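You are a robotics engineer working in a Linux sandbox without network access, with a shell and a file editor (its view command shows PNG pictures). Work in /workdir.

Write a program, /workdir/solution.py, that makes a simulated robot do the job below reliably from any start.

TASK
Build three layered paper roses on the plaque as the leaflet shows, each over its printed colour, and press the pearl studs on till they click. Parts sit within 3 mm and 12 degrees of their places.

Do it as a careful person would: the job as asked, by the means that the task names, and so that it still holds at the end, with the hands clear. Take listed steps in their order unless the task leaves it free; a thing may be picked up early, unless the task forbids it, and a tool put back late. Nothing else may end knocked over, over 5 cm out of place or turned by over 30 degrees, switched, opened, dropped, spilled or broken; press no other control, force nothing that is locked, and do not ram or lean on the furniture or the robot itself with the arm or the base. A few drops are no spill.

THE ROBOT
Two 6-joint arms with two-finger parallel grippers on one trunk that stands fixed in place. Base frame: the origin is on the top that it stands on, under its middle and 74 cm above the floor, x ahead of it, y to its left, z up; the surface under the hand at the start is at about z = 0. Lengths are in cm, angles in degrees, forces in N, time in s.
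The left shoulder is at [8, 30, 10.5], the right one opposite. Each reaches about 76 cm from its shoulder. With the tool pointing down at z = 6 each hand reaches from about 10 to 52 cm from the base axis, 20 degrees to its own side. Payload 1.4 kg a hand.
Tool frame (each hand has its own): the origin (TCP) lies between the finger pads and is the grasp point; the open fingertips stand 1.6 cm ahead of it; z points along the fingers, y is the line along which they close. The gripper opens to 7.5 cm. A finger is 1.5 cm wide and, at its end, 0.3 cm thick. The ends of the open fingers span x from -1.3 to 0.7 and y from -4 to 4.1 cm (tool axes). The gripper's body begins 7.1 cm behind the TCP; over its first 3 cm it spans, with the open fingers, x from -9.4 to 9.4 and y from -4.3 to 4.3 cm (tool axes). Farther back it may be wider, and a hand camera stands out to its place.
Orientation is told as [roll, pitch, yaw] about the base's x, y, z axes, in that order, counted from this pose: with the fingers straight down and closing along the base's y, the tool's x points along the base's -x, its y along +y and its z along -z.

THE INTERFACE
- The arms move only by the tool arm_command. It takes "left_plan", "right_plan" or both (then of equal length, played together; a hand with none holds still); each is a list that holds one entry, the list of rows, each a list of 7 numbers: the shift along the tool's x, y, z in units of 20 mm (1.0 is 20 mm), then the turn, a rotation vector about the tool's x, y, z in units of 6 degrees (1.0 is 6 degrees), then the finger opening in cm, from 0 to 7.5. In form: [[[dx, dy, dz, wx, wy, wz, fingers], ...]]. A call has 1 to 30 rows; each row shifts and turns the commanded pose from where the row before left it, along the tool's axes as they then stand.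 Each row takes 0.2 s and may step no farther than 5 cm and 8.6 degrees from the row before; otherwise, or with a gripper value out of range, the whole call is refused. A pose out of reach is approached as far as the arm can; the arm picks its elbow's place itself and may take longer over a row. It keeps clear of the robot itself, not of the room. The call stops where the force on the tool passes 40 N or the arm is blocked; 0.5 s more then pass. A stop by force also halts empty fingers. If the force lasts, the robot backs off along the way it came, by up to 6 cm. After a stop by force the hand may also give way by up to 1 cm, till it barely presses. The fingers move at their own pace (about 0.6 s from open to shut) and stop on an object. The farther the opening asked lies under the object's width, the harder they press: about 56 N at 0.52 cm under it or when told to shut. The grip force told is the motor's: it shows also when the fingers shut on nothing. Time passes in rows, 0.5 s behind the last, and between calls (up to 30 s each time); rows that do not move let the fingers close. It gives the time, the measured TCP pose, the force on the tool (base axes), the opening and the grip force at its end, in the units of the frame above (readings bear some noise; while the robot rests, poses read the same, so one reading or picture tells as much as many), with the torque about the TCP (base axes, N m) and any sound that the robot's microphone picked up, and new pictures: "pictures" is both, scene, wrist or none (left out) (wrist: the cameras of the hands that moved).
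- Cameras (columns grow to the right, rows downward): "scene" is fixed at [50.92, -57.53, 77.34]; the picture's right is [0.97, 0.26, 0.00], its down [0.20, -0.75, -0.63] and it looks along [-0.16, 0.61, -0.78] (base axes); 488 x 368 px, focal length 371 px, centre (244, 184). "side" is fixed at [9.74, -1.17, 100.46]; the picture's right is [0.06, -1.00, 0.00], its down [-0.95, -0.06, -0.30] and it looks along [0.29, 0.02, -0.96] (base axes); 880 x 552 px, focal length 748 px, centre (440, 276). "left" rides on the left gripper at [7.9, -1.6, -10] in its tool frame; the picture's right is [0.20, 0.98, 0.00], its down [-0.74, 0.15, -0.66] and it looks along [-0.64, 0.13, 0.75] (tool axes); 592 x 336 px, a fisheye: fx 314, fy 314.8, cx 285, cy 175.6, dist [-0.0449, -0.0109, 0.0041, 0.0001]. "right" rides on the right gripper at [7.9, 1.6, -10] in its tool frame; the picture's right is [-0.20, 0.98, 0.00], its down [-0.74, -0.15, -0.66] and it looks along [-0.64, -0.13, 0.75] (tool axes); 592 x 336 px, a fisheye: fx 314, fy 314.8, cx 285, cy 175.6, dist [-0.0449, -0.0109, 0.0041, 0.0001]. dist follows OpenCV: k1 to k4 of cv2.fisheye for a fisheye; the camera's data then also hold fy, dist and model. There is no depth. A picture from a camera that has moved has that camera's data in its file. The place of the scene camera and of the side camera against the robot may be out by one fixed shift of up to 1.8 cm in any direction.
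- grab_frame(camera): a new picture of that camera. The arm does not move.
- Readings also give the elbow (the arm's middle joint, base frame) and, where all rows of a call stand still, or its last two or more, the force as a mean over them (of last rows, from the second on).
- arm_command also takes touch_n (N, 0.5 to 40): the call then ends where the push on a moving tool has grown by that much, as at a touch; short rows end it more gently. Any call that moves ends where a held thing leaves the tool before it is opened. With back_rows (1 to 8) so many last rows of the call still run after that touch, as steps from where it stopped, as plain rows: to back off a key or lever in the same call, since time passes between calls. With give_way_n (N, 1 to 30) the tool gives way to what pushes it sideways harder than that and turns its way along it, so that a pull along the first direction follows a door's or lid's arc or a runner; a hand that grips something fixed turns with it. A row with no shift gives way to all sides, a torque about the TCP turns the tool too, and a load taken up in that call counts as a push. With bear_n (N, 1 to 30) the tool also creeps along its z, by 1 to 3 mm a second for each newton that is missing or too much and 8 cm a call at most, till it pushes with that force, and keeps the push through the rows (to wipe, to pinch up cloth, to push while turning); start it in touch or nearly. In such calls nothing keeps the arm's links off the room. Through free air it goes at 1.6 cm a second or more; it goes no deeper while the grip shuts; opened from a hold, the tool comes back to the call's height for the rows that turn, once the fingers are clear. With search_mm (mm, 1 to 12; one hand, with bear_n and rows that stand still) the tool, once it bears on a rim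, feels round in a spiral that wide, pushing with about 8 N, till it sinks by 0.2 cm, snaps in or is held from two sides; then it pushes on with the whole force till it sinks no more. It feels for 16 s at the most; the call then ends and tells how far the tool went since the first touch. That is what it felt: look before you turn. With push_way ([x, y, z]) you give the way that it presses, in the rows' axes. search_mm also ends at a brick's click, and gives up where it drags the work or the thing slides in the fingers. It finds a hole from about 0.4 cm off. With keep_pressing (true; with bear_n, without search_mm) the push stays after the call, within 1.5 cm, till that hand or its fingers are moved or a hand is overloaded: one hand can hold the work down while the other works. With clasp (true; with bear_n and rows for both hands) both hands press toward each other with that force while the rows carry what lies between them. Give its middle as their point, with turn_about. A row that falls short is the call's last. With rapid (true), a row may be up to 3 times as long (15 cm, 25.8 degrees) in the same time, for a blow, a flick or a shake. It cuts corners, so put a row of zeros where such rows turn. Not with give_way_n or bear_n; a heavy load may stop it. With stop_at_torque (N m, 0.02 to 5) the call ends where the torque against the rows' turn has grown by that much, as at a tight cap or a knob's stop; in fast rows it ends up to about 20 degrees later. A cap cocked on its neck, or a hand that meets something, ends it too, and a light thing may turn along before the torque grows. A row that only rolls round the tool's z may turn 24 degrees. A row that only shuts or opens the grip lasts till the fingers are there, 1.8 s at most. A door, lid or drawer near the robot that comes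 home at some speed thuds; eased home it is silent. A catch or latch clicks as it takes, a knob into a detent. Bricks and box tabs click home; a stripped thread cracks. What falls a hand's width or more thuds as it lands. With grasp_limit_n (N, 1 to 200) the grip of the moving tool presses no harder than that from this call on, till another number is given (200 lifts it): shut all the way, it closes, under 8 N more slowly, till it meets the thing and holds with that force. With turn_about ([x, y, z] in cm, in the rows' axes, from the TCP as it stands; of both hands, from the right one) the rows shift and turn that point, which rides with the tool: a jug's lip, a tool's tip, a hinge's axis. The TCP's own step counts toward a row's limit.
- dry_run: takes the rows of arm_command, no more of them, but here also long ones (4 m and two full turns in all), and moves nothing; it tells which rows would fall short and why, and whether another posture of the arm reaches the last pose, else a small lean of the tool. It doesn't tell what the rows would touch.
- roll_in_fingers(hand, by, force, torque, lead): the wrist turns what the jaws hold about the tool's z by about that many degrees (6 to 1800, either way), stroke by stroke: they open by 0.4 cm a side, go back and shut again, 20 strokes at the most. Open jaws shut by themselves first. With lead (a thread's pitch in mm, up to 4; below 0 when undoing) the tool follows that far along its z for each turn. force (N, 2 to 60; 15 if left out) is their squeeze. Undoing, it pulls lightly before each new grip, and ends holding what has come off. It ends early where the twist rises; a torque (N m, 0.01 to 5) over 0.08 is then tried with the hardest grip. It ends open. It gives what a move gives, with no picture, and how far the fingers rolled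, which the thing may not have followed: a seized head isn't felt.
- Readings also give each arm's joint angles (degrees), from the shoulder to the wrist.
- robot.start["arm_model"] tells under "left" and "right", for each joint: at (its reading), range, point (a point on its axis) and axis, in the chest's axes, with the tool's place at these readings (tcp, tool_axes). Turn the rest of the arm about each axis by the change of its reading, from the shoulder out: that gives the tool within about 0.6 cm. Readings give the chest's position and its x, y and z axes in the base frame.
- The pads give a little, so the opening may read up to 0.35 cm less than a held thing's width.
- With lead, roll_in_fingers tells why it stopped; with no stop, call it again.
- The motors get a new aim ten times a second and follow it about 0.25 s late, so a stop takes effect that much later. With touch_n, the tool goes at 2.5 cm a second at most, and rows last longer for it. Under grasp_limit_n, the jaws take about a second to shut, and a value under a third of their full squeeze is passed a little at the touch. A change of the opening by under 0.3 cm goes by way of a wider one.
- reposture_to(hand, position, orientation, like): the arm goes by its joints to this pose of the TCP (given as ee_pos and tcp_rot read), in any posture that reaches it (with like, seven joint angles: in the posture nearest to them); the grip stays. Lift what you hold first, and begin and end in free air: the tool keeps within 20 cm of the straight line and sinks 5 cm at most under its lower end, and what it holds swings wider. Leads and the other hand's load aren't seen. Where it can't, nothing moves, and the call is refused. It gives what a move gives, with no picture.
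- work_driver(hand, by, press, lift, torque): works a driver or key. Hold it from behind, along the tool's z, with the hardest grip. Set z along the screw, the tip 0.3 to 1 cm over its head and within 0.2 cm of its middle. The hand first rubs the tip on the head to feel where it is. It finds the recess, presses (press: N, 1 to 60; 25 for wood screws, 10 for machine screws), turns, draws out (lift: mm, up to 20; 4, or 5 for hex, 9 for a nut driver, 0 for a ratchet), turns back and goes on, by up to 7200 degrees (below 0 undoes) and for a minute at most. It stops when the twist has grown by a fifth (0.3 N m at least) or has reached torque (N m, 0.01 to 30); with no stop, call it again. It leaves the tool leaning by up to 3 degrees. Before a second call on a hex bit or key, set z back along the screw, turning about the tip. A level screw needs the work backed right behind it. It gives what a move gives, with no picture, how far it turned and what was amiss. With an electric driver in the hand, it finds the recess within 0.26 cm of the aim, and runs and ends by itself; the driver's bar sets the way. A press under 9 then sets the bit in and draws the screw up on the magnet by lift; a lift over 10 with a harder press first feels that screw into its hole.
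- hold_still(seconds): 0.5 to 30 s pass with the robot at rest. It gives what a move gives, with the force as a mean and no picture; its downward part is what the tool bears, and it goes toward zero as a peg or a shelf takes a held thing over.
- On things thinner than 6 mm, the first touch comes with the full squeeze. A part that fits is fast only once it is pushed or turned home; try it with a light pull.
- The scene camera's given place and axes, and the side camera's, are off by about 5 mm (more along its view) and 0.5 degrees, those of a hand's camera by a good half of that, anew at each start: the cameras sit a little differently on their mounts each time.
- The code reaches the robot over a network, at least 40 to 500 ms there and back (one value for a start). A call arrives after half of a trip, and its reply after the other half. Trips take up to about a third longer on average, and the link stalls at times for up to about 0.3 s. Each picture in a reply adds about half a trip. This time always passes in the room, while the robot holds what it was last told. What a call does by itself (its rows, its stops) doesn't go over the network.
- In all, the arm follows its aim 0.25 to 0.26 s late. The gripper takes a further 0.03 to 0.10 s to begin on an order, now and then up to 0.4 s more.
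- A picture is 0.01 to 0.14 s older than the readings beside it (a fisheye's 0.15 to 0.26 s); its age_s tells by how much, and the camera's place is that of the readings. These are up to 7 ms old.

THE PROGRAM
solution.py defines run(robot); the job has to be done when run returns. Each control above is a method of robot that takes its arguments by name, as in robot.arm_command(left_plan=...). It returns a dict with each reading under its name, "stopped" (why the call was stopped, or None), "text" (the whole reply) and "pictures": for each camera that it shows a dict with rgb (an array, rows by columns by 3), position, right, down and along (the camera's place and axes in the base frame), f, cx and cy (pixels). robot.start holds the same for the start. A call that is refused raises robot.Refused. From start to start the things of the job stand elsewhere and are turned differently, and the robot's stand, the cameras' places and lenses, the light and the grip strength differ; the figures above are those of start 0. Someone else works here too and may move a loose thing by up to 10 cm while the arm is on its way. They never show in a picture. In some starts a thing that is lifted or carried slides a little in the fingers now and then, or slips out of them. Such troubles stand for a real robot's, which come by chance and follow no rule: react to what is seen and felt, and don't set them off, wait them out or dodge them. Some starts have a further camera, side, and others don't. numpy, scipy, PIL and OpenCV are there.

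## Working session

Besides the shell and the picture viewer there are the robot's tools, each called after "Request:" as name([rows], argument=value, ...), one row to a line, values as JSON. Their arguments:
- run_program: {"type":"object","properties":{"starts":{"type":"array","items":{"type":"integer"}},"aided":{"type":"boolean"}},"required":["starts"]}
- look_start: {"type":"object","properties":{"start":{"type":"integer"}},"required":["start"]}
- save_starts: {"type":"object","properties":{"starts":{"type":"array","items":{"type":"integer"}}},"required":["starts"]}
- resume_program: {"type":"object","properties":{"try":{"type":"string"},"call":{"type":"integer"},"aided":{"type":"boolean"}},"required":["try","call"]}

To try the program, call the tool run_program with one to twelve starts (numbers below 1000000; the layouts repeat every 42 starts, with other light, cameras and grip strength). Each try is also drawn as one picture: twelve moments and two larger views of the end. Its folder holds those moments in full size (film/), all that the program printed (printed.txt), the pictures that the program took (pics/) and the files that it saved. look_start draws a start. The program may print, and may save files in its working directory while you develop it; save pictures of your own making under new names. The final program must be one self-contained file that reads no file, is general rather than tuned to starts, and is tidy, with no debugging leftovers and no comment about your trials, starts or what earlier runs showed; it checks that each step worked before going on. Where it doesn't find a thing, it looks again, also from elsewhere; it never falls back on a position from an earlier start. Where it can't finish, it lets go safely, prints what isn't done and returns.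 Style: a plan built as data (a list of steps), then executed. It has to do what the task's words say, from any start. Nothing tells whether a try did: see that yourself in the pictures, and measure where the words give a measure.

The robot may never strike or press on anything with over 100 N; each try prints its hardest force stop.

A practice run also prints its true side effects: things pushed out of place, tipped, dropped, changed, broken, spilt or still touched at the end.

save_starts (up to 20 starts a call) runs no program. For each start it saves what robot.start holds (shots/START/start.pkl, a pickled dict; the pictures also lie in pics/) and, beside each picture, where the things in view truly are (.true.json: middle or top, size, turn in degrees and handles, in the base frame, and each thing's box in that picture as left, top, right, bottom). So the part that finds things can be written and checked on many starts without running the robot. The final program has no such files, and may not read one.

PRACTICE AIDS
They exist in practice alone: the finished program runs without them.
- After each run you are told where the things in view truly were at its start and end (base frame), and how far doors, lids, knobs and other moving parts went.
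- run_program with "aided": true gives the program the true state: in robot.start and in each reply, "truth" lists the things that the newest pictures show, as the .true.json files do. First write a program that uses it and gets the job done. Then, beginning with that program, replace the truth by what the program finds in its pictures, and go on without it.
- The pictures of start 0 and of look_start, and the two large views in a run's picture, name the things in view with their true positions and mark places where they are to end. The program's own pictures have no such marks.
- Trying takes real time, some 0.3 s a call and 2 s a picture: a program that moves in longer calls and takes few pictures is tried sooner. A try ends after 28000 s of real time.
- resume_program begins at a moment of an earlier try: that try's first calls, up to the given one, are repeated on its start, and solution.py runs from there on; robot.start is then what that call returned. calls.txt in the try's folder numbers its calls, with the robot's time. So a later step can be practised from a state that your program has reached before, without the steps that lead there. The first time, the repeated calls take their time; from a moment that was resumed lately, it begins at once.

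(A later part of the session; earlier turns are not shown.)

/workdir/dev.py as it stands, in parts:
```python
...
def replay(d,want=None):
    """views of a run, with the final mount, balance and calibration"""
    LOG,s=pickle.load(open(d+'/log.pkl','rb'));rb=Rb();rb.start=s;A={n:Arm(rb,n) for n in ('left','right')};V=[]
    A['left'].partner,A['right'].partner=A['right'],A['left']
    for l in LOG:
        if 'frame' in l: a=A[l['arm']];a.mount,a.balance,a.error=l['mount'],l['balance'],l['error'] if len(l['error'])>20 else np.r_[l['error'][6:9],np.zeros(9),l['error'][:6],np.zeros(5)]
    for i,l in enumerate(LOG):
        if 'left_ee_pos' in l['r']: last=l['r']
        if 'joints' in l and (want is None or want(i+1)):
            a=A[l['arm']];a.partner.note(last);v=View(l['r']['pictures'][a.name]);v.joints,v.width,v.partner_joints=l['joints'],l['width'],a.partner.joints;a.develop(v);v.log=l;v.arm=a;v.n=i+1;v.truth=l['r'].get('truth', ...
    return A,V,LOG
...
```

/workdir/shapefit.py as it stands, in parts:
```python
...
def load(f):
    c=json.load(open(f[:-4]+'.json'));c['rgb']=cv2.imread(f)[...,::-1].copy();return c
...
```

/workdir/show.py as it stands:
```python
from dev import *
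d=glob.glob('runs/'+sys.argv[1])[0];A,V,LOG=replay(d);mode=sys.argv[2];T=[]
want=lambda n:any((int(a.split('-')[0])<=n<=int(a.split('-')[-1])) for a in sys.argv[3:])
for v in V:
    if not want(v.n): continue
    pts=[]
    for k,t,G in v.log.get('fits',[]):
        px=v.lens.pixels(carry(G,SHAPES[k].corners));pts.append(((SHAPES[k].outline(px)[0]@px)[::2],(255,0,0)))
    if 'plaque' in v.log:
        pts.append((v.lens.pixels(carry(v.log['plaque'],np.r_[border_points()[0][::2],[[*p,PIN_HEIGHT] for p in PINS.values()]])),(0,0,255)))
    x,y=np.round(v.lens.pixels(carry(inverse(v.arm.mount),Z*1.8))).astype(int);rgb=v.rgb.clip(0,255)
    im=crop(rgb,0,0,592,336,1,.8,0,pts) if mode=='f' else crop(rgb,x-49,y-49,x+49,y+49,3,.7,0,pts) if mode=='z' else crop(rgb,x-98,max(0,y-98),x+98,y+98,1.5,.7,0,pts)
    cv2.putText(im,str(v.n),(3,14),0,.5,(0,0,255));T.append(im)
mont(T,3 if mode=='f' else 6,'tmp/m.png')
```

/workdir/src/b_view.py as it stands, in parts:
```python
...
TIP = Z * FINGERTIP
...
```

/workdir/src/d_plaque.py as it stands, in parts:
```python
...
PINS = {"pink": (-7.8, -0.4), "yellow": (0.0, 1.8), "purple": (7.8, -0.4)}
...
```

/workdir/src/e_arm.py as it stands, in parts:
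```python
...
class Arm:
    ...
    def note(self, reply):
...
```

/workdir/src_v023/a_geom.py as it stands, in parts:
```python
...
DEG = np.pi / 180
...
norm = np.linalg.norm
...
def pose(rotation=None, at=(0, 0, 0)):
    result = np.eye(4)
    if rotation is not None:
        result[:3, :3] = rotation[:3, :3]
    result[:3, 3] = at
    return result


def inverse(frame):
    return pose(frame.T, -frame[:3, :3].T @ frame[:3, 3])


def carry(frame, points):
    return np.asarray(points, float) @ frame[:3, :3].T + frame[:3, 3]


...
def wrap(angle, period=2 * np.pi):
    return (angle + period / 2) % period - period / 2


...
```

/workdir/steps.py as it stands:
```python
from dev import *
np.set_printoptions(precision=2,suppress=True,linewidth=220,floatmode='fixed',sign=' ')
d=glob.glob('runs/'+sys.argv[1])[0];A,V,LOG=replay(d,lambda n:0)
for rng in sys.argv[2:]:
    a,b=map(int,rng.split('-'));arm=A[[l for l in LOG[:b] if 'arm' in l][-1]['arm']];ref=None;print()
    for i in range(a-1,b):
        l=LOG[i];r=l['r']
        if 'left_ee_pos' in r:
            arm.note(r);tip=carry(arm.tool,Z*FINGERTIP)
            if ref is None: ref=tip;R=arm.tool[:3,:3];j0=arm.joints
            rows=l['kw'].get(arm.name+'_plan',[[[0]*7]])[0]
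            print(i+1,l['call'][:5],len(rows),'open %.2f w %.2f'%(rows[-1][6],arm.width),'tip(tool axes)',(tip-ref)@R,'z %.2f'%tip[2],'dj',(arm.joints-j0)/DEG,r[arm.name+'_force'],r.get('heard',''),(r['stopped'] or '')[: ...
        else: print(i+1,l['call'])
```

Request:
run_program(starts=[19,20,2,5,7,8,10,13], aided=true)

```text
start 19: the program ran to its end; ended at 1157 s after 857 calls; force stops 0; side effects: none; picture: runs/026_start19/film.png
truly, at the start (base frame, cm): rose plaque middle [35.5, 24.7, 2.0], turned -90.0 degrees; paper leaf pair middle [32.3, 52.9, 0.8], turned -36.0 degrees; large pink petal layer middle [37.8, 44.5, 1.2], turned -36.0 degrees; medium pink petal layer middle [37.7, -11.0, 0.9], turned 17.0 degrees; small pink petal layer middle [18.9, 18.8, 0.6], turned 161.0 degrees; paper leaf pair middle [7.7, 46.1, 0.4], turned 75.0 degrees; large yellow petal layer middle [61.7, 57.2, 0.8], turned 121.0 degrees; medium yellow petal layer middle [48.6, 17.0, 0.8], turned 15.0 degrees; small yellow petal layer middle [47.7, 33.4, 0.6], turned -154.0 degrees; paper leaf pair middle [45.3, 26.0, 0.4], turned -88.0 degrees; large purple petal layer middle [20.6, 33.5, 0.8], turned 146.0 degrees; medium purple petal layer middle [58.2, -4.1, 0.8], turned 113.0 degrees; small purple petal layer middle [33.9, -17.9, 0.6], turned -171.0 degrees; pearl stud middle [51.8, 26.2, 0.7], turned -91.0 degrees; pearl stud middle [18.8, 9.2, 0.7], turned -18.0 degrees; pearl stud middle [13.0, -0.2, 0.7], turned -104.0 degrees
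truly, at the end (base frame, cm): rose plaque middle [35.5, 24.7, 2.0], turned -90.0 degrees; paper leaf pair middle [37.2, 24.8, 2.0], turned -80.0 degrees; large pink petal layer middle [35.0, 32.5, 2.9], turned -125.0 degrees; medium pink petal layer middle [35.1, 32.5, 3.3], turned -7.0 degrees; small pink petal layer middle [35.0, 32.5, 3.6], turned 171.0 degrees; paper leaf pair middle [35.0, 32.5, 2.0], turned -35.0 degrees; large yellow petal layer middle [37.3, 24.8, 2.9], turned 88.0 degrees; medium yellow petal layer middle [37.3, 24.8, 3.3], turned 51.0 degrees; small yellow petal layer middle [37.3, 24.8, 3.6], turned -129.0 degrees; paper leaf pair middle [35.0, 16.9, 2.0], turned 35.0 degrees; large purple petal layer middle [35.0, 17.0, 2.9], turned 162.0 degrees; medium purple petal layer middle [35.0, 16.9, 3.3], turned 56.0 degrees; small purple petal layer middle [35.0, 16.9, 3.6], turned -124.0 degrees; pearl stud middle [35.1, 16.9, 4.2], turned -4.0 degrees; pearl stud middle [35.1, 32.5, 4.2], turned 54.0 degrees; pearl stud middle [37.3, 24.7, 4.2], turned -32.0 degrees
purple medium: it slipped out of the fingers; trying again
END (15, ['medium pink 0.00 11', 'small pink 0.10 9'])
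cpu 83 pics 201

start 20: the program ran to its end; ended at 1875 s after 1236 calls; force stops 1, the hardest at 40 N; side effects: none; picture: runs/026_start20/film.png
truly, at the start (base frame, cm): rose plaque middle [30.8, -9.5, 2.0], turned -90.0 degrees; paper leaf pair middle [17.2, -5.0, 0.4], turned 119.0 degrees; large pink petal layer middle [30.3, 21.4, 1.2], turned 15.0 degrees; medium pink petal layer middle [30.1, -30.3, 1.2], turned 0.0 degrees; paper leaf pair middle [41.5, 9.8, 0.8], turned 179.0 degrees; large yellow petal layer middle [41.5, 22.1, 1.2], turned -166.0 degrees; medium yellow petal layer middle [43.8, -35.4, 1.2], turned 112.0 degrees; small yellow petal layer middle [45.3, 1.1, 0.6], turned 103.0 degrees; paper leaf pair middle [52.4, 24.5, 0.4], turned 174.0 degrees; large purple petal layer middle [20.4, 20.7, 1.2], turned -15.0 degrees; medium purple petal layer middle [24.9, -39.5, 1.2], turned -90.0 degrees; small purple petal layer middle [15.3, -13.5, 0.6], turned 0.0 degrees; pearl stud middle [22.7, -33.6, 1.1], turned -55.0 degrees; pearl stud middle [36.8, -25.1, 0.8], turned 67.0 degrees; pearl stud middle [40.4, -7.3, 0.7], turned -107.0 degrees; letter e block middle [41.8, 37.8, 1.6], turned -79.0 degrees
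truly, at the end (base frame, cm): rose plaque middle [28.9, -10.0, 2.0], turned -86.0 degrees; paper leaf pair middle [30.7, -9.9, 2.0], turned 104.0 degrees; large pink petal layer middle [27.9, -2.3, 2.9], turned 22.0 degrees; medium pink petal layer middle [27.9, -2.3, 3.3], turned 64.0 degrees; small pink petal layer middle [27.9, -2.3, 3.6], turned -44.0 degrees; paper leaf pair middle [27.9, -2.3, 2.0], turned 86.0 degrees; large yellow petal layer middle [30.7, -9.9, 2.9], turned 94.0 degrees; medium yellow petal layer middle [30.7, -9.9, 3.3], turned -157.0 degrees; small yellow petal layer middle [30.7, -9.9, 3.6], turned 166.0 degrees; paper leaf pair middle [29.1, -17.8, 2.0], turned -139.0 degrees; large purple petal layer middle [29.1, -17.8, 2.9], turned -49.0 degrees; medium purple petal layer middle [29.1, -17.8, 3.3], turned -13.0 degrees; small purple petal layer middle [29.0, -17.9, 3.6], turned -49.0 degrees; pearl stud middle [28.0, -2.3, 4.2], turned -102.0 degrees; pearl stud middle [30.7, -9.9, 4.2], turned 162.0 degrees; pearl stud middle [29.0, -17.8, 4.2], turned 156.0 degrees
yellow leaf: it isn't under the hand; trying again
purple leaf: it slipped out of the fingers; trying again
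pink small: the fingers don't get down to it; trying again
pink small: the fingers don't get down to it; trying again
pink small: the fingers don't get down to it; trying again
pink small: it slipped out of the fingers; trying again
yellow small: the plaque isn't where it was; trying again
yellow stud: the right arm stopped in row 4 (right hand): the force on the tool passed its limit at 40 N (the readings are from after the stop); the commanded pose is now the measured one; trying again
yellow stud: the fingers don't get down to it; trying again
purple stud: no hand gets to it; trying again
END (15, ['leaf pink 0.08 -63', 'medium pink 0.08 6', 'small pink 0.08 6'])
cpu 146 pics 277

start 2: the program ran to its end; ended at 1122 s after 850 calls; force stops 0; side effects: none; picture: runs/026_start2/film.png
truly, at the start (base frame, cm): rose plaque middle [36.7, -6.2, 2.0], turned -91.0 degrees; paper leaf pair middle [49.0, 12.9, 0.5], turned 80.0 degrees; large pink petal layer middle [36.7, 30.8, 1.2], turned 85.0 degrees; medium pink petal layer middle [56.7, -44.3, 0.8], turned 178.0 degrees; small pink petal layer middle [50.2, -23.2, 1.0], turned -80.0 degrees; paper leaf pair middle [25.6, 17.1, 0.8], turned 172.0 degrees; large yellow petal layer middle [44.7, 31.7, 1.2], turned -1.0 degrees; medium yellow petal layer middle [20.3, -10.8, 0.8], turned -175.0 degrees; small yellow petal layer middle [50.8, -4.5, 0.6], turned -139.0 degrees; paper leaf pair middle [17.6, -1.7, 0.4], turned 140.0 degrees; large purple petal layer middle [28.3, 31.1, 1.2], turned -109.0 degrees; medium purple petal layer middle [32.8, -28.2, 1.2], turned 12.0 degrees; small purple petal layer middle [38.6, -44.6, 0.6], turned -89.0 degrees; pearl stud middle [41.0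, -29.5, 1.1], turned -148.0 degrees; pearl stud middle [25.3, 1.4, 0.7], turned 139.0 degrees; pearl stud middle [50.5, -28.5, 1.1], turned -32.0 degrees
truly, at the end (base frame, cm): rose plaque middle [36.7, -6.2, 2.0], turned -91.0 degrees; paper leaf pair middle [36.5, 1.6, 2.0], turned 144.0 degrees; large pink petal layer middle [36.5, 1.6, 2.9], turned -55.0 degrees; medium pink petal layer middle [36.5, 1.6, 3.3], turned -92.0 degrees; small pink petal layer middle [36.4, 1.6, 3.6], turned 15.0 degrees; paper leaf pair middle [38.5, -6.3, 2.0], turned 99.0 degrees; large yellow petal layer middle [38.5, -6.2, 2.9], turned 161.0 degrees; medium yellow petal layer middle [38.5, -6.3, 3.3], turned -163.0 degrees; small yellow petal layer middle [38.5, -6.3, 3.6], turned 89.0 degrees; large purple petal layer middle [36.1, -14.0, 2.9], turned 161.0 degrees; medium purple petal layer middle [36.1, -14.0, 3.3], turned 52.0 degrees; small purple petal layer middle [36.1, -14.0, 3.6], turned -59.0 degrees; pearl stud middle [36.1, -14.0, 4.2], turned -119.0 degrees; pearl stud middle [38.5, -6.3, 4.2], turned 113.0 degrees; pearl stud middle [36.5, 1.6, 4.2], turned 16.0 degrees; letter b block middle [28.8, 51.2, 1.6], turned -90.0 degrees
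yellow leaf: the hand can't bring it to the pin as it holds it; trying again
END (15, ['small purple 0.06 -4'])
cpu 88 pics 206

start 5: the program ran to its end; ended at 1073 s after 862 calls; force stops 1, the hardest at 40 N; side effects: none; picture: runs/026_start5/film.png
truly, at the start (base frame, cm): rose plaque middle [34.6, -4.7, 2.0], turned -90.0 degrees; paper leaf pair middle [22.1, -5.2, 0.4], turned -2.0 degrees; large pink petal layer middle [39.4, 17.5, 1.2], turned 176.0 degrees; medium pink petal layer middle [37.1, -27.7, 1.2], turned -89.0 degrees; small pink petal layer middle [18.7, -12.1, 0.6], turned -120.0 degrees; paper leaf pair middle [20.2, 6.0, 0.4], turned -111.0 degrees; large yellow petal layer middle [48.6, 28.2, 1.3], turned -159.0 degrees; medium yellow petal layer middle [43.1, -43.9, 0.8], turned 144.0 degrees; small yellow petal layer middle [60.9, -39.3, 0.6], turned 41.0 degrees; paper leaf pair middle [32.6, 28.4, 0.8], turned -1.0 degrees; large purple petal layer middle [16.7, 25.0, 0.8], turned 36.0 degrees; medium purple petal layer middle [25.0, -34.0, 1.2], turned -5.0 degrees; small purple petal layer middle [23.6, -17.8, 0.6], turned 83.0 degrees; pearl stud middle [29.4, -30.7, 1.1], turned 107.0 degrees; pearl stud middle [44.3, -2.1, 0.7], turned 104.0 degrees; pearl stud middle [51.9, -3.7, 0.7], turned 107.0 degrees
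truly, at the end (base frame, cm): rose plaque middle [34.5, -4.7, 2.0], turned -90.0 degrees; paper leaf pair middle [34.2, 3.1, 2.0], turned -36.0 degrees; large pink petal layer middle [34.2, 3.1, 2.9], turned 163.0 degrees; medium pink petal layer middle [34.2, 3.1, 3.3], turned 56.0 degrees; small pink petal layer middle [34.2, 3.1, 3.6], turned -46.0 degrees; paper leaf pair middle [36.3, -4.7, 2.0], turned -81.0 degrees; large yellow petal layer middle [36.4, -4.8, 2.9], turned 7.0 degrees; medium yellow petal layer middle [36.3, -4.8, 3.3], turned -168.0 degrees; small yellow petal layer middle [36.3, -4.8, 3.6], turned 90.0 degrees; paper leaf pair middle [34.0, -12.5, 2.0], turned -145.0 degrees; large purple petal layer middle [34.1, -12.6, 2.9], turned 161.0 degrees; medium purple petal layer middle [34.1, -12.6, 3.3], turned 54.0 degrees; small purple petal layer middle [34.1, -12.6, 3.6], turned 91.0 degrees; pearl stud middle [36.3, -4.8, 4.2], turned 145.0 degrees; pearl stud middle [34.1, -12.5, 4.2], turned 34.0 degrees; pearl stud middle [34.2, 3.1, 4.2], turned 155.0 degrees
pink leaf: the fingers don't get down to it; trying again
purple leaf: the left arm stopped in row 4 (left hand): the force on the tool passed its limit at 40 N (the readings are from after the stop); the commanded pose is now the measured one; trying again
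END (15, ['large yellow 0.14 -11', 'medium yellow 0.10 -6', 'small pink 0.10 8'])
cpu 89 pics 206

start 7: the program ran to its end; ended at 1210 s after 869 calls; force stops 0; side effects: none; picture: runs/026_start7/film.png
truly, at the start (base frame, cm): rose plaque middle [31.3, 14.3, 2.0], turned 10.0 degrees; paper leaf pair middle [22.3, 31.4, 0.8], turned 6.0 degrees; large pink petal layer middle [41.2, 33.2, 1.2], turned 143.0 degrees; medium pink petal layer middle [18.5, -15.2, 0.8], turned -112.0 degrees; small pink petal layer middle [17.0, -22.1, 0.6], turned 39.0 degrees; paper leaf pair middle [30.2, 38.4, 0.8], turned 71.0 degrees; large yellow petal layer middle [42.8, 44.7, 1.2], turned 176.0 degrees; medium yellow petal layer middle [34.5, -10.4, 1.2], turned -167.0 degrees; small yellow petal layer middle [20.5, -31.0, 0.6], turned 132.0 degrees; paper leaf pair middle [49.2, 7.0, 0.4], turned 102.0 degrees; large purple petal layer middle [19.0, 37.7, 1.2], turned -151.0 degrees; medium purple petal layer middle [36.1, 1.4, 0.8], turned 103.0 degrees; small purple petal layer middle [46.3, -20.2, 1.0], turned 74.0 degrees; pearl stud middle [23.9, 1.8, 0.7], turned 70.0 degrees; pearl stud middle [49.7, -0.8, 0.7], turned 19.0 degrees; pearl stud middle [29.4, -9.4, 1.1], turned -126.0 degrees
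truly, at the end (base frame, cm): rose plaque middle [31.3, 14.2, 2.0], turned 10.0 degrees; paper leaf pair middle [31.0, 16.0, 2.0], turned 21.0 degrees; large pink petal layer middle [23.7, 12.5, 2.9], turned 117.0 degrees; medium pink petal layer middle [23.7, 12.5, 3.3], turned -134.0 degrees; small pink petal layer middle [23.7, 12.5, 3.6], turned -170.0 degrees; paper leaf pair middle [23.7, 12.5, 2.0], turned -117.0 degrees; large yellow petal layer middle [31.0, 16.0, 2.9], turned 118.0 degrees; medium yellow petal layer middle [31.0, 16.1, 3.3], turned 81.0 degrees; small yellow petal layer middle [31.0, 16.0, 3.6], turned -27.0 degrees; paper leaf pair middle [39.1, 15.2, 2.0], turned 135.0 degrees; large purple petal layer middle [39.1, 15.2, 2.9], turned -98.0 degrees; medium purple petal layer middle [39.1, 15.2, 3.3], turned 154.0 degrees; small purple petal layer middle [39.1, 15.2, 3.6], turned 116.0 degrees; pearl stud middle [31.0, 16.0, 4.2], turned 100.0 degrees; pearl stud middle [23.7, 12.5, 4.2], turned -109.0 degrees; pearl stud middle [39.1, 15.2, 4.2], turned -38.0 degrees
pink small: the hand can't bring it to the pin as it holds it; trying again
END (15, [])
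cpu 87 pics 207

start 8: the program ran to its end; ended at 1194 s after 953 calls; force stops 0; side effects: none; picture: runs/026_start8/film.png
truly, at the start (base frame, cm): rose plaque middle [36.7, 6.0, 2.0], turned -87.0 degrees; paper leaf pair middle [24.1, -3.3, 0.4], turned -81.0 degrees; large pink petal layer middle [21.4, 17.9, 0.8], turned 1.0 degrees; medium pink petal layer middle [61.8, -21.4, 0.8], turned -141.0 degrees; small pink petal layer middle [20.2, -33.9, 0.6], turned -55.0 degrees; paper leaf pair middle [21.4, 29.0, 0.8], turned 125.0 degrees; large yellow petal layer middle [44.8, 33.8, 1.2], turned -119.0 degrees; medium yellow petal layer middle [8.8, -5.1, 0.8], turned -39.0 degrees; small yellow petal layer middle [50.6, -17.4, 1.0], turned -157.0 degrees; paper leaf pair middle [49.0, 4.7, 0.4], turned -37.0 degrees; large purple petal layer middle [29.8, 26.1, 1.3], turned -91.0 degrees; medium purple petal layer middle [40.5, -20.5, 1.2], turned -17.0 degrees; small purple petal layer middle [16.8, -18.2, 0.6], turned -165.0 degrees; pearl stud middle [25.3, -14.4, 1.1], turned -57.0 degrees; pearl stud middle [50.8, 15.8, 0.7], turned 2.0 degrees; pearl stud middle [48.8, -5.4, 0.7], turned -69.0 degrees
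truly, at the end (base frame, cm): rose plaque middle [36.7, 6.0, 2.0], turned -87.0 degrees; paper leaf pair middle [38.5, 6.1, 2.0], turned -78.0 degrees; large pink petal layer middle [35.9, 13.7, 2.9], turned 21.0 degrees; medium pink petal layer middle [35.9, 13.7, 3.3], turned 128.0 degrees; small pink petal layer middle [35.9, 13.8, 3.6], turned 21.0 degrees; paper leaf pair middle [35.9, 13.7, 2.0], turned 147.0 degrees; large yellow petal layer middle [38.5, 6.1, 2.9], turned 165.0 degrees; medium yellow petal layer middle [38.4, 6.1, 3.3], turned -17.0 degrees; small yellow petal layer middle [38.4, 6.1, 3.6], turned -127.0 degrees; paper leaf pair middle [36.6, -1.9, 2.0], turned 39.0 degrees; large purple petal layer middle [36.6, -1.8, 2.9], turned -50.0 degrees; medium purple petal layer middle [36.6, -1.8, 3.3], turned 56.0 degrees; small purple petal layer middle [36.7, -1.8, 3.6], turned -51.0 degrees; pearl stud middle [38.5, 6.0, 4.2], turned 90.0 degrees; pearl stud middle [35.9, 13.7, 4.2], turned 76.0 degrees; pearl stud middle [36.6, -1.8, 4.2], turned 56.0 degrees
pink medium: the fingers don't get down to it; trying again
END (15, ['small yellow 0.10 -4'])
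cpu 92 pics 220

start 10: the program ran to its end; ended at 1101 s after 873 calls; force stops 0; side effects: none; picture: runs/026_start10/film.png
truly, at the start (base frame, cm): rose plaque middle [23.3, -4.4, 2.0], turned 145.0 degrees; paper leaf pair middle [3.1, 12.1, 0.4], turned 130.0 degrees; large pink petal layer middle [32.8, 24.6, 1.2], turned -90.0 degrees; medium pink petal layer middle [49.2, -40.0, 0.9], turned -141.0 degrees; small pink petal layer middle [36.7, -35.4, 1.0], turned 2.0 degrees; paper leaf pair middle [56.3, 28.4, 0.4], turned 37.0 degrees; large yellow petal layer middle [41.2, 23.6, 1.2], turned -103.0 degrees; medium yellow petal layer middle [13.5, -38.3, 0.8], turned -2.0 degrees; small yellow petal layer middle [25.9, -23.5, 1.0], turned -28.0 degrees; paper leaf pair middle [42.2, 16.3, 0.8], turned 0.0 degrees; large purple petal layer middle [25.4, 14.5, 1.2], turned -130.0 degrees; medium purple petal layer middle [29.8, -43.1, 0.8], turned 90.0 degrees; small purple petal layer middle [14.6, -21.7, 0.6], turned 120.0 degrees; pearl stud middle [5.8, -15.5, 0.7], turned 116.0 degrees; pearl stud middle [29.4, -35.2, 1.1], turned 132.0 degrees; pearl stud middle [49.2, -31.3, 0.7], turned 157.0 degrees
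truly, at the end (base frame, cm): rose plaque middle [23.3, -4.4, 2.0], turned 145.0 degrees; paper leaf pair middle [17.1, 0.5, 2.0], turned 91.0 degrees; large pink petal layer middle [29.8, -8.6, 2.9], turned 114.0 degrees; medium pink petal layer middle [29.8, -8.6, 3.3], turned -66.0 degrees; small pink petal layer middle [29.8, -8.6, 3.6], turned 56.0 degrees; paper leaf pair middle [29.9, -8.6, 2.0], turned -156.0 degrees; large yellow petal layer middle [22.2, -5.8, 2.9], turned 160.0 degrees; medium yellow petal layer middle [22.3, -5.8, 3.3], turned 47.0 degrees; small yellow petal layer middle [22.2, -5.9, 3.6], turned -45.0 degrees; paper leaf pair middle [22.2, -5.8, 2.0], turned -32.0 degrees; large purple petal layer middle [17.1, 0.5, 2.9], turned -107.0 degrees; medium purple petal layer middle [17.1, 0.4, 3.3], turned -143.0 degrees; small purple petal layer middle [17.1, 0.5, 3.6], turned -107.0 degrees; pearl stud middle [22.2, -5.9, 4.2], turned 140.0 degrees; pearl stud middle [17.1, 0.5, 4.2], turned -109.0 degrees; letter b block middle [23.8, 51.2, 1.6], turned -90.0 degrees
yellow stud: the fingers don't get down to it; trying again
END (15, ['leaf pink 0.06 4', 'leaf yellow 0.10 -7', 'large pink 0.13 5', 'large yellow 0.10 -21', 'medium pink 0.13 5', 'medium yellow 0.08 -26', 'small pink 0.13 19', 'small yellow 0.07 -10'])
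cpu 91 pics 203

start 13: the program ran to its end; ended at 1111 s after 864 calls; force stops 0; side effects: none; picture: runs/026_start13/film.png
truly, at the start (base frame, cm): rose plaque middle [35.4, -15.0, 2.0], turned -88.0 degrees; paper leaf pair middle [20.4, -9.2, 0.4], turned 92.0 degrees; large pink petal layer middle [33.6, 2.7, 1.2], turned -171.0 degrees; medium pink petal layer middle [30.0, -35.3, 1.2], turned 158.0 degrees; small pink petal layer middle [9.4, -42.2, 0.6], turned -1.0 degrees; paper leaf pair middle [13.1, 12.9, 0.5], turned -16.0 degrees; large yellow petal layer middle [42.4, 14.1, 1.2], turned 142.0 degrees; medium yellow petal layer middle [38.7, -53.5, 0.8], turned 32.0 degrees; small yellow petal layer middle [13.0, -20.3, 0.6], turned 2.0 degrees; paper leaf pair middle [21.7, 6.3, 0.8], turned -95.0 degrees; large purple petal layer middle [48.1, -10.4, 0.8], turned -56.0 degrees; medium purple petal layer middle [22.3, -19.4, 0.8], turned -27.0 degrees; small purple petal layer middle [42.8, -36.3, 1.0], turned -53.0 degrees; pearl stud middle [16.4, -31.9, 0.7], turned -83.0 degrees; pearl stud middle [58.1, -42.0, 0.7], turned -71.0 degrees; pearl stud middle [51.8, -34.0, 1.2], turned 55.0 degrees
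truly, at the end (base frame, cm): rose plaque middle [35.4, -15.0, 2.0], turned -88.0 degrees; paper leaf pair middle [34.8, -7.2, 2.0], turned -33.0 degrees; large pink petal layer middle [34.7, -7.3, 2.9], turned 164.0 degrees; medium pink petal layer middle [34.7, -7.3, 3.3], turned -160.0 degrees; small pink petal layer middle [34.7, -7.3, 3.6], turned 164.0 degrees; paper leaf pair middle [37.3, -15.0, 2.0], turned 102.0 degrees; large yellow petal layer middle [37.2, -15.0, 2.9], turned 20.0 degrees; medium yellow petal layer middle [37.2, -15.0, 3.3], turned 129.0 degrees; small yellow petal layer middle [37.2, -15.0, 3.6], turned 92.0 degrees; paper leaf pair middle [35.3, -22.9, 2.0], turned -148.0 degrees; large purple petal layer middle [35.3, -22.9, 2.9], turned 20.0 degrees; medium purple petal layer middle [35.3, -22.8, 3.3], turned -16.0 degrees; small purple petal layer middle [35.3, -22.9, 3.6], turned -52.0 degrees; pearl stud middle [34.8, -7.3, 4.2], turned -160.0 degrees; pearl stud middle [37.2, -15.0, 4.2], turned -68.0 degrees; pearl stud middle [35.3, -22.8, 4.2], turned 62.0 degrees
END (15, ['leaf purple 0.09 -5'])
cpu 90 pics 207
```

```bash
cd /workdir && cat yaws.py && python yaws.py 026_start10 026_start19 026_start5 026_start20 026_start13 2>&1 | cut -c1-260
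```

```text
from dev import *
for r in sys.argv[1:]:
  d=glob.glob('runs/'+r)[0];LOG,s=pickle.load(open(d+'/log.pkl','rb'));last={};P=None;print('==',r)
  marks={int(l.split()[0][1:]):l.strip() for l in open(d+'/trace.txt') if 'MOUNT' in l};m='';prev=0
  for i,l in enumerate(LOG):
    T=l['r'].get('truth',[])
    if i in marks: m=marks[i]
    if l['call']!='grab_frame': continue
    for x in T:
        if 'plaque' in x['name']: P=pose(turn(Z*x['yaw']*DEG),[*x['centre'][:2],PLAQUE_TOP])
    if P is None: continue
    out=[]
    for x in T:
        k,t=kt(x['name'])
        if not k or k=='stud': continue
        c=carry(inverse(P),x['centre'])
        for col,p in PINS.items():
            if norm(c[:2]-p)<.5 and c[2]-x['size'][2]/2-seat(k,col)[2,3]<.2:
                y=round(wrap(x['yaw']*DEG-heading(P@seat(k,col)),SHAPES[k].period)/DEG)
                if abs(y-last.get((k,col),(0,0))[0])>2: out.append('%s %s %+d (was %+d at %d)'%(k,col,y,*last.get((k,col),(0,0))));last[k,col]=y,i+1
                else: last[k,col]=last.get((k,col),(y,0))[0],i+1
    if out: print(i+1,m,out)
== 026_start10
651 #612 MOUNT small yellow ['medium yellow -3 (was +0 at 646)']
743 #698 MOUNT stud pink ['large pink +5 (was +0 at 737)', 'medium pink +5 (was +1 at 737)', 'small pink +19 (was +0 at 737)', 'leaf pink +4 (was -1 at 737)']
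801 #743 MOUNT stud yellow ['large yellow -21 (was -1 at 796)', 'medium yellow -26 (was -3 at 796)', 'small yellow -10 (was -2 at 796)', 'leaf yellow -7 (was +1 at 796)']
== 026_start19
751 #713 MOUNT stud pink ['medium pink +11 (was +0 at 746)', 'small pink +9 (was +0 at 746)']
806 #764 MOUNT stud yellow ['medium yellow -3 (was +0 at 799)', 'small yellow -3 (was +0 at 799)']
== 026_start5
515 #469 MOUNT medium yellow ['large yellow -11 (was -1 at 509)', 'medium yellow -6 (was +0 at 0)']
742 #704 MOUNT stud pink ['medium pink +2 (was -1 at 737)', 'small pink +8 (was +0 at 737)']
== 026_start20
203 #166 MOUNT leaf purple ['leaf pink -8 (was +0 at 192)']
221 #166 MOUNT leaf purple ['leaf pink -63 (was -8 at 211)']
951 #861 MOUNT stud pink ['medium pink +6 (was +1 at 943)', 'small pink +6 (was +0 at 943)']
== 026_start13
182 #144 MOUNT leaf purple ['leaf purple -5 (was +0 at 0)']
```

```bash
cd /workdir && awk -F'[# ]' '$2>=718 && $2<=802' runs/026_start10/trace.txt | cut -c1-170; python steps.py 026_start10 731-743 790-801 | cut -c1-190
```

```text
#718     held [-0.05  0.01  2.19] lean 0 z 6.57 0.95 1.24
#718       tip [-1.78 -1.71 -2.56] sd [ 0.03  0.03  0.06] true [-0.43 -2.31  2.65] [-5.5, -5.2, -2.4]
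#720   over [42 22 90 70  3 -2]
#721     held [-0.05  0.01  2.19] lean 1 z 5.36 0.95 1.24
#721       tip [ 0.24  0.05 -1.32] sd [ 0.02  0.02  0.03] true [ 0.09  0.25  1.35] [1.0, 0.4, -0.1]
#724     held [-0.05  0.01  2.19] lean 1 z 4.50 1.05 1.24
#724       tip [-0.02  0.01 -0.57] sd [ 0.02  0.02  0.03] true [-0.10 -0.00  0.65] [-1.9, -0.9, 1.5]
#730     held [-0.05  0.01  2.19] lean 1 z 4.43 1.0 1.24
#730       tip [-0.27 -0.21 -0.47] sd [ 0.03  0.02  0.04] true [-0.15 -0.28  0.45] [-1.9, -2.3, -0.4]
#734     held [-0.05  0.01  2.19] lean 2 z 4.46 1.0 1.24
#734       tip [-0.06 -0.00 -0.50] sd [ 0.02  0.02  0.03] true [-0.10 -0.00  0.55] [-1.3, -1.6, 0.0]
#737     held [-0.05  0.01  2.19] lean 2 z 3.80 1.0 1.24
#737       tip [ 0.03  0.07  0.13] sd [ 0.02  0.02  0.03] true [-0.07  0.14 -0.05] [-2.7, -2.6, 1.0]
#738       arm_command ['heard: snap']
#743     rim 1.00 0
#743   =>  None (array([-0.02,  0.05,  0.10]), 0, 4)
#743 MOUNT stud yellow
#744   choose right cost 2.7 tilt 0 spin -20 direct 1 1.4 [ 49.26 -31.38  -0.01] lean 0
#749   choose right cost 3.5 tilt 0 spin -20 direct 1 1.4 [ 49.15 -31.26  -0.01] lean 0
#753     down [ 0.27  0.00 -0.03] 57
#757     down [ 0.23 -0.02 -0.37] 57
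#758   !! pick_up the fingers don't get down to it
#765       dry_run ["left hand would fall short: row 11, 12, 13, 14, 15, 16, 17, 18, 19, 20, 21, 22, 23, 24, 25, 26, 27, 28, 29, 30 (row 11: the arm would meet the robot'
#766       dry_run ["left hand would fall short: row 22, 23, 24, 25, 26, 27, 28, 29, 30 (row 22: the arm would meet the robot's body; short by 0.7 cm and 0.0 degrees; no 
#767   choose right cost 0.7 tilt 10 spin -39 direct 1 1.4 [  5.66 -15.52  -0.01] lean 0
#772   choose right cost 0.7 tilt 10 spin -39 direct 1 1.4 [  5.62 -15.48  -0.00] lean 0
#775     down [ 0.06  0.08  0.08] 137
#776     down [ 0.03  0.06  0.11] 137
#779     held [-0.23  0.05  2.11] lean 0 z -0.01 0.9 1.24
#781     held [-0.23  0.05  2.11] lean 1 z 6.59 1.0 1.24
#785     held [-0.23  0.05  2.11] lean 1 z 6.51 0.57 1.24
#785       tip [-0.97 -2.34 -2.48] sd [ 0.02  0.01  0.02] true [ 0.62 -2.34  2.65] [-4.5, -6.5, -1.5]
#787   over [59 26 88 78 -1  1]
#788     held [-0.23  0.05  2.11] lean 1 z 5.33 1.0 1.24
#788       tip [ 0.08  0.00 -1.26] sd [ 0.02  0.01  0.02] true [ 0.12  0.12  1.35] [0.5, 1.1, -0.2]
#791     held [-0.23  0.05  2.11] lean 1 z 4.66 1.05 1.24
#791       tip [-0.09 -0.20 -0.65] sd [ 0.02  0.01  0.02] true [ 0.07 -0.16  0.75] [-0.9, -1.7, 0.4]
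#794     held [-0.23  0.05  2.11] lean 3 z 3.91 1.05 1.24
#794       tip [-0.07  0.00  0.11] sd [ 0.02  0.01  0.01] true [-0.04  0.00  0.05] [-1.2, -2.5, 0.7]
#796     held [-0.23  0.05  2.11] lean 3 z 3.52 1.06 1.24
#796       tip [-0.05  0.04  0.48] sd [ 0.02  0.01  0.01] true [ 0.04  0.06 -0.35] [-2.0, -3.5, 1.0]
#801     rim 1.00 0
#801   =>  None (array([ 0.04,  0.06,  0.30]), 0, 5)

731 arm_c 3 open 0.00 w 1.24 tip(tool axes) [ 0.00  0.00  0.00] z 5.07 dj [ 0.00  0.00  0.00  0.00  0.00  0.00] [-2.9, -3.0, 0.3]  
732 arm_c 3 open 0.00 w 1.24 tip(tool axes) [ 0.05 -0.11  0.01] z 5.06 dj [-0.15 -0.00  0.04  0.06 -0.10 -0.05] [-2.0, -1.9, -0.4]  
733 arm_c 3 open 0.00 w 1.24 tip(tool axes) [ 0.02 -0.03  0.01] z 5.06 dj [-0.07  0.05 -0.03  0.08  0.00 -0.03] [-1.3, -1.6, 0.0]  
734 grab_frame
735 arm_c 3 open 0.00 w 1.24 tip(tool axes) [-0.07 -0.02  0.08] z 4.99 dj [-0.09  0.17 -0.05 -0.12  0.10 -0.01] [-3.4, -4.1, -0.1]  
736 arm_c 4 open 0.00 w 1.24 tip(tool axes) [-0.02 -0.04  0.67] z 4.40 dj [-0.18  1.23  0.04 -0.27  0.23 -0.02] [-2.7, -2.6, 1.0]  
737 grab_frame
738 arm_c 3 open 0.00 w 1.24 tip(tool axes) [-0.15  0.03  1.09] z 3.97 dj [-0.10  2.01 -0.00 -0.62  0.34 -0.09] [-4.6, -4.3, 0.8] snap 
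739 arm_c 3 open 0.00 w 1.24 tip(tool axes) [-0.09  0.02  1.03] z 4.03 dj [-0.06  1.88  0.04 -0.53  0.24 -0.04] [-1.1, -0.4, 0.4]  
740 arm_c 4 open 1.69 w 1.94 tip(tool axes) [-0.10 -0.17  0.80] z 4.26 dj [-0.06  1.86 -0.45  0.00 -0.36  0.06] [-0.8, -0.1, 3.1]  
741 arm_c 4 open 1.69 w 1.75 tip(tool axes) [-0.01 -0.06 -0.32] z 5.39 dj [-0.11 -0.16 -0.53  0.59 -0.00  0.01] [4.8, 3.7, 0.6]  
742 arm_c 5 open 1.69 w 1.75 tip(tool axes) [ 0.20 -0.16 -2.61] z 7.69 dj [-0.36 -0.69 -5.00  5.80 -0.00  0.16] [-0.3, 0.9, -4.4]  
743 grab_frame

790 arm_c 4 open 0.00 w 1.24 tip(tool axes) [ 0.00  0.00  0.00] z 5.21 dj [ 0.00  0.00  0.00  0.00  0.00  0.00] [-0.9, -1.7, 0.4]  
791 grab_frame
792 arm_c 3 open 0.00 w 1.24 tip(tool axes) [ 0.03 -0.02  0.02] z 5.20 dj [-0.03  0.02  0.03  0.05 -0.01  0.03] [-2.0, 0.0, 0.4]  
793 arm_c 4 open 0.00 w 1.24 tip(tool axes) [ 0.03 -0.04  0.78] z 4.46 dj [-0.01  1.56  0.15 -0.01 -0.22  0.01] [-1.2, -2.5, 0.7]  
794 grab_frame
795 arm_c 3 open 0.00 w 1.24 tip(tool axes) [-0.08  0.08  1.14] z 4.08 dj [ 0.09  2.38  0.06 -0.13 -0.02  0.01] [-2.0, -3.5, 1.0]  
796 grab_frame
797 arm_c 3 open 0.00 w 1.24 tip(tool axes) [-0.08  0.11  1.10] z 4.11 dj [ 0.13  2.28  0.07 -0.15 -0.01 -0.03] [-0.9, -1.6, -0.2]  
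798 arm_c 4 open 1.69 w 1.75 tip(tool axes) [-0.02 -0.00  1.06] z 4.17 dj [ 0.17  2.25  0.05 -0.00 -0.43  0.03] [-0.1, -1.1, 0.1]  
799 arm_c 4 open 1.69 w 1.75 tip(tool axes) [ 0.12 -0.10 -0.15] z 5.39 dj [ 0.08 -0.15 -0.13  0.37 -0.43  0.12] [3.5, 4.9, -1.3]  
800 arm_c 4 open 1.69 w 1.75 tip(tool axes) [ 0.64 -0.29 -2.64] z 7.93 dj [-0.05 -3.12 -2.59  3.40 -0.59  0.05] [-0.7, 0.3, -2.3]  
801 grab_frame
```

```bash
cd /workdir && cat dy.py; rm -f tmp/m.png; python show.py 026_start10 m 730-743 788-801
```

```text
from dev import *
d=glob.glob('runs/'+sys.argv[1])[0];LOG,s=pickle.load(open(d+'/log.pkl','rb'))
col=sys.argv[2]
for n in sys.argv[3:]:
    print(n,[(x['name'][:3],x['centre'],x['yaw'],x['tilt']) for x in LOG[int(n)-1]['r']['truth'] if col in x['name']])
```

View /workdir/tmp/m.png

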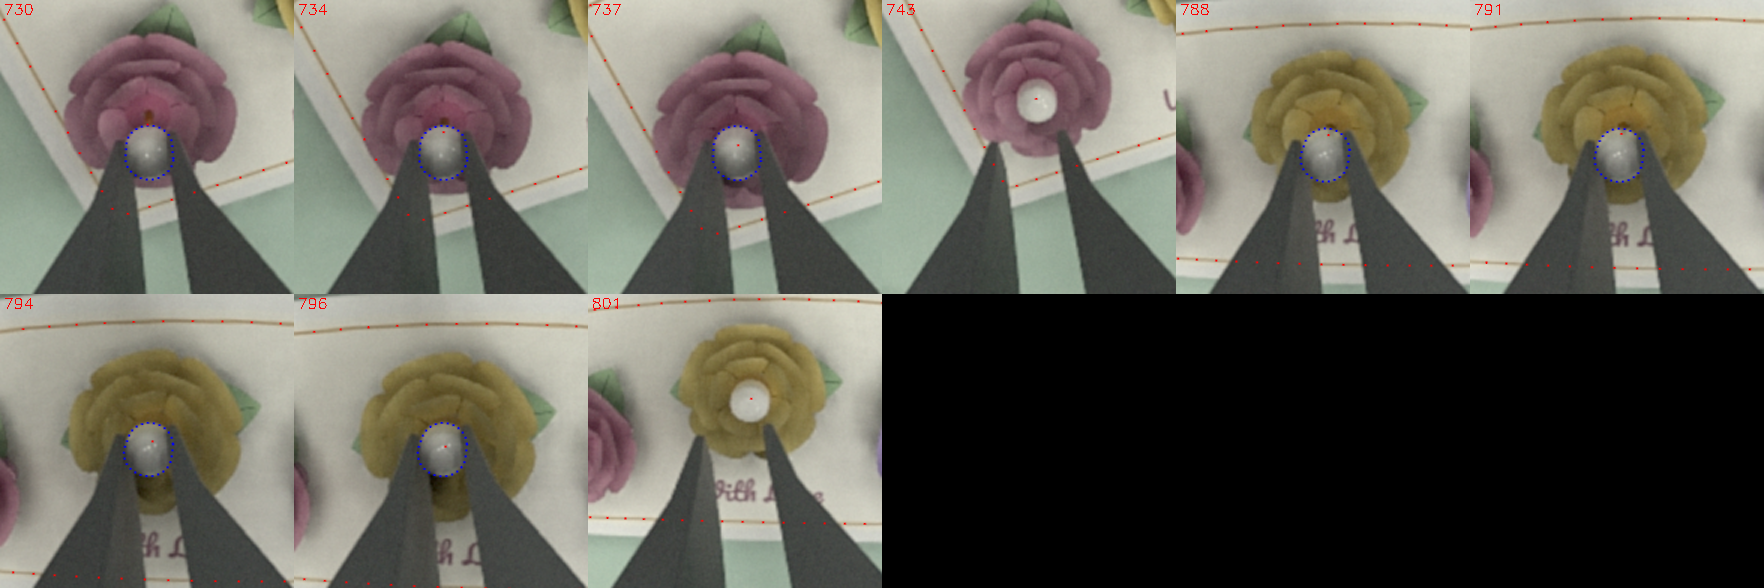

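```bash
cd /workdir && cat > t36.py <<'E'
from dev import *
# per-call yaw changes during stud steps, with the fingertip height and lowest finger-to-petal gap
for d in sorted(glob.glob('runs/'+sys.argv[1])):
    A,V,LOG=replay(d,lambda n:0);marks=[(int(l.split()[0][1:]),l.split()[3]) for l in open(d+'/trace.txt') if 'MOUNT stud' in l]+[(len(LOG),'')]
    for (a,col),(b,_) in zip(marks,marks[1:]):
        last={};out=[];held=None;P=None
        for i in range(a,b):
            l=LOG[i];r=l['r']
            if 'held' in l: held=l['held'][2];arm=A[l['arm']]
            if 'plaque' in l: P=l['frame']@l['plaque']
            if held is None or 'left_ee_pos' not in r or P is None or l['call']!='arm_command' or arm.name+'_plan' not in l['kw']: continue
            arm.note(r);ch=[];T=inverse(P@pose(at=[*PINS[col],0]))@arm.tool;tip=carry(T,TIP)
            for x in r.get('truth',[]):
                if col in x['name']:
                    k=x['name'][:2];dy=wrap(x['yaw']-last.get(k,x['yaw']),72);last[k]=x['yaw']
                    if abs(dy)>1.5: ch.append('%s%+d'%(k,dy))
            op=l['kw'][arm.name+'_plan'][0][-1][6]
            if norm(tip[:2])<1 and (ch or (op>1 and not any('open' in o for o in out)) or 'snap' in str(r.get('heard'))): out.append('%d %s z%.2f %s%s'%(i+1,'open' if op>1 else 'hold' if arm.width>1 else 'press',tip[2]+1.6,''.join(ch),'*' if 'snap' in str(r.get('heard')) else ''))
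        print(d[10:],col[:2],'held %.2f %.2f tilt %d'%(held[0,3],held[2,3],round(np.arcsin(held[0,2])/DEG)),' | '.join(out))
E
python t36.py '026*'; python t36.py 023_start12
```

```text
tart10 pi held -0.05 2.19 tilt 2 738 hold z4.09 * | 740 open z4.38 sm+6 | 741 open z5.50 la+4me+3sm+13
tart10 ye held -0.23 2.11 tilt 13 798 open z4.22 la-20me-23sm-8 | 813 press z5.07 *
tart10 pu held -0.01 2.41 tilt 1 854 open z4.55  | 866 press z4.89 *
tart13 pi held -0.21 2.20 tilt 14 704 open z4.29  | 719 press z5.03 *
tart13 ye held 0.08 2.37 tilt 1 787 hold z4.45 * | 788 open z4.45 
tart13 pu held 0.07 2.30 tilt 1 856 hold z4.30 * | 858 open z4.31 
tart19 pi held -0.18 2.38 tilt 2 748 open z4.33 me+11sm+9 | 760 press z4.96 *
tart19 ye held -0.01 2.05 tilt 2 801 hold z4.08 * | 803 open z4.22 la-2me-3sm-3
tart19 pu held 0.04 2.21 tilt 0 848 hold z4.09 * | 851 open z4.23 sm+3
tart2 pi held -0.02 2.32 tilt -8 731 open z4.28  | 746 press z4.87 *
tart2 ye held 0.05 2.32 tilt 1 797 hold z4.30 * | 800 open z4.32 
tart2 pu held -0.02 2.22 tilt 2 842 hold z4.22 * | 844 open z4.25 sm-3
tart20 pi held -0.01 2.40 tilt 2 945 hold z4.22 * | 948 open z4.42 me+6sm+6
tart20 ye held -0.11 2.17 tilt 3 1047 open z4.28  | 1059 press z4.98 *
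tart20 pu held -0.16 2.05 tilt 3 1228 hold z3.98 * | 1230 open z4.25 
tart5 pi held 0.16 1.97 tilt -19 739 open z4.18 la+2me+3sm+8 | 750 press z5.13 *
tart5 ye held -0.10 2.10 tilt 3 787 open z4.24  | 802 press z4.86 *
tart5 pu held -0.02 2.04 tilt 0 842 open z4.49  | 854 press z5.00 *
tart7 pi held -0.19 2.35 tilt 10 753 hold z4.20 * | 755 open z4.29 
tart7 ye held -0.12 2.28 tilt 1 795 open z4.34  | 807 press z4.92 *
tart7 pu held 0.03 2.24 tilt 1 848 open z4.28  | 862 press z4.92 *
tart8 pi held -0.12 2.40 tilt 0 807 open z4.56  | 818 press z5.00 *
tart8 ye held 0.01 2.17 tilt 0 874 hold z4.01 * | 877 open z4.41 me-2sm-3
tart8 pu held -0.00 2.35 tilt -1 932 open z4.47  | 946 press z4.82 *
tart12 pi held 0.04 2.21 tilt 1 832 open z4.27 sm-5 | 841 press z5.11 *
tart12 ye held 0.07 2.23 tilt 1 882 open z4.34  | 896 press z5.08 *
tart12 pu held -0.01 2.08 tilt 2 954 hold z4.03 * | 955 open z4.38 
```

```bash
cd /workdir && cat > t37.py <<'E'
from dev import *
from collections import Counter
R={}
for d in sorted(glob.glob('runs/026*')):
    LOG,s=pickle.load(open(d+'/log.pkl','rb'));w={'left':7.5,'right':7.5};o=dict(w);t=0
    for i,l in enumerate(LOG):
        r=l['r']
        for n in w:
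            if l['call']=='arm_command' and n+'_plan' in l['kw']:
                op=l['kw'][n+'_plan'][0][-1][6]
                if o[n]==0 and w[n]>.5 and op>0: R.setdefault(round(op-w[n],2),[]).append((round(r[n+'_grip_width']-op,2),round(r['clock']-t,1)))
                o[n]=op;w[n]=r[n+'_grip_width']
        t=r.get('clock',t)
for k,v in R.items(): print(k,Counter(x[0] for x in v),np.median([x[1] for x in v]))
E
python t37.py
cat > e31.py <<'E'
def run(robot):
    def show(r):
        print(r['clock'],r['right_grip_width'],r['right_gripper_force'],r['right_ee_pos'],[(x['name'][:2],x['yaw'],x['tilt']) for x in r['truth'] if 'yellow' in x['name']])
    show(robot.start)
    for op in SEQ:
        show(robot.arm_command(right_plan=[[[0,0,0,0,0,1e-3,op]]]))
SEQ=[1.69,1.69,1.69]
E
cat src/*.py e31.py > solution.py
```

```text
0.6 Counter({-0.0: 10, -0.01: 7, 0.01: 5, 0.02: 3, -0.03: 2, 0.03: 1, -0.02: 1}) 1.6
0.8 Counter({0.0: 19, 0.01: 12, -0.01: 11, -0.02: 4, 0.03: 3, 0.02: 2, -0.06: 1, -0.05: 1, 0.04: 1, -0.17: 1, 0.07: 1, -0.04: 1}) 1.7
0.9 Counter({0.0: 21, -0.01: 6, 0.01: 2, -0.03: 2, -0.05: 1, 0.02: 1}) 1.7
0.45 Counter({0.05: 12, -0.05: 3, -0.03: 3, 0.0: 2, -0.01: 2, 0.25: 1, 0.06: 1, -0.04: 1, 0.01: 1, 0.18: 1, 0.03: 1, -0.06: 1}) 1.7
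-0.21 Counter({0.01: 1}) 1.6
```

Request:
resume_program(try="026_start10", call=797, aided=true)

```text
start 10: the program ran to its end; ended at 1007 s after 3 calls; force stops 0; side effects: none; picture: runs/027_start10/film.png
truly, at the start (base frame, cm): rose plaque middle [23.3, -4.4, 2.0], turned 145.0 degrees; paper leaf pair middle [3.1, 12.1, 0.4], turned 130.0 degrees; large pink petal layer middle [32.8, 24.6, 1.2], turned -90.0 degrees; medium pink petal layer middle [49.2, -40.0, 0.9], turned -141.0 degrees; small pink petal layer middle [36.7, -35.4, 1.0], turned 2.0 degrees; paper leaf pair middle [56.3, 28.4, 0.4], turned 37.0 degrees; large yellow petal layer middle [41.2, 23.6, 1.2], turned -103.0 degrees; medium yellow petal layer middle [13.5, -38.3, 0.8], turned -2.0 degrees; small yellow petal layer middle [25.9, -23.5, 1.0], turned -28.0 degrees; paper leaf pair middle [42.2, 16.3, 0.8], turned 0.0 degrees; large purple petal layer middle [25.4, 14.5, 1.2], turned -130.0 degrees; medium purple petal layer middle [29.8, -43.1, 0.8], turned 90.0 degrees; small purple petal layer middle [14.6, -21.7, 0.6], turned 120.0 degrees; pearl stud middle [5.8, -15.5, 0.7], turned 116.0 degrees; pearl stud middle [29.4, -35.2, 1.1], turned 132.0 degrees; pearl stud middle [49.2, -31.3, 0.7], turned 157.0 degrees
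truly, at the end (base frame, cm): rose plaque middle [23.3, -4.4, 2.0], turned 145.0 degrees; paper leaf pair middle [17.1, 0.5, 2.0], turned 91.0 degrees; large pink petal layer middle [29.8, -8.6, 2.9], turned 114.0 degrees; medium pink petal layer middle [29.8, -8.6, 3.3], turned -66.0 degrees; small pink petal layer middle [29.8, -8.6, 3.6], turned 56.0 degrees; paper leaf pair middle [29.9, -8.6, 2.0], turned -156.0 degrees; large yellow petal layer middle [22.2, -5.8, 2.9], turned 160.0 degrees; medium yellow petal layer middle [22.3, -5.8, 3.3], turned 47.0 degrees; small yellow petal layer middle [22.2, -5.9, 3.6], turned -45.0 degrees; paper leaf pair middle [22.2, -5.8, 2.0], turned -32.0 degrees; large purple petal layer middle [17.1, 0.5, 2.9], turned -107.0 degrees; medium purple petal layer middle [17.1, 0.4, 3.3], turned -143.0 degrees; small purple petal layer middle [17.1, 0.5, 3.6], turned -107.0 degrees; pearl stud middle [22.2, -5.9, 4.4], turned 140.0 degrees; pearl stud middle [29.9, -8.6, 4.2], turned 179.0 degrees; pearl stud middle [49.2, -31.3, 0.7], turned 157.0 degrees
1003.9 1.24 26.7 [21.35, -5.12, 5.7] [('la', -180.0, 0), ('me', 70.0, 0), ('sm', -37.0, 0)]
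1005.0 1.75 0.1 [21.41, -5.18, 5.75] [('la', 160.0, 0), ('me', 47.0, 0), ('sm', -45.0, 0)]
1005.8 1.75 0.0 [21.41, -5.18, 5.75] [('la', 160.0, 0), ('me', 47.0, 0), ('sm', -45.0, 0)]
1006.7 1.75 0.2 [21.41, -5.18, 5.74] [('la', 160.0, 0), ('me', 47.0, 0), ('sm', -45.0, 0)]
```

```bash
cd /workdir && cat > e31.py <<'E'
def run(robot):
    def show(r,n='right'):
        print(r['clock'],r[n+'_grip_width'],r[n+'_gripper_force'],r['right_ee_pos'],[(x['name'][:2],x['yaw'],x['tilt']) for x in r['truth'] if 'yellow' in x['name']] if n=='right' else '')
    show(robot.start)
    for op,k in SEQ:
        show(robot.arm_command(right_plan=[[[0,0,0,0,0,0,op]]],**k))
    for op in (3,3.1,3.3,3.65,4.1,4.7,4.6):
        print(op,end=' ');show(robot.arm_command(left_plan=[[[0,0,0.1,0,0,0,op]]]),'left')
SEQ=[(0,dict(grasp_limit_n=2)),(0,{}),(1.75,{}),(1.75,{})]
E
cat src/*.py e31.py > solution.py
```

```text
(no output)
```

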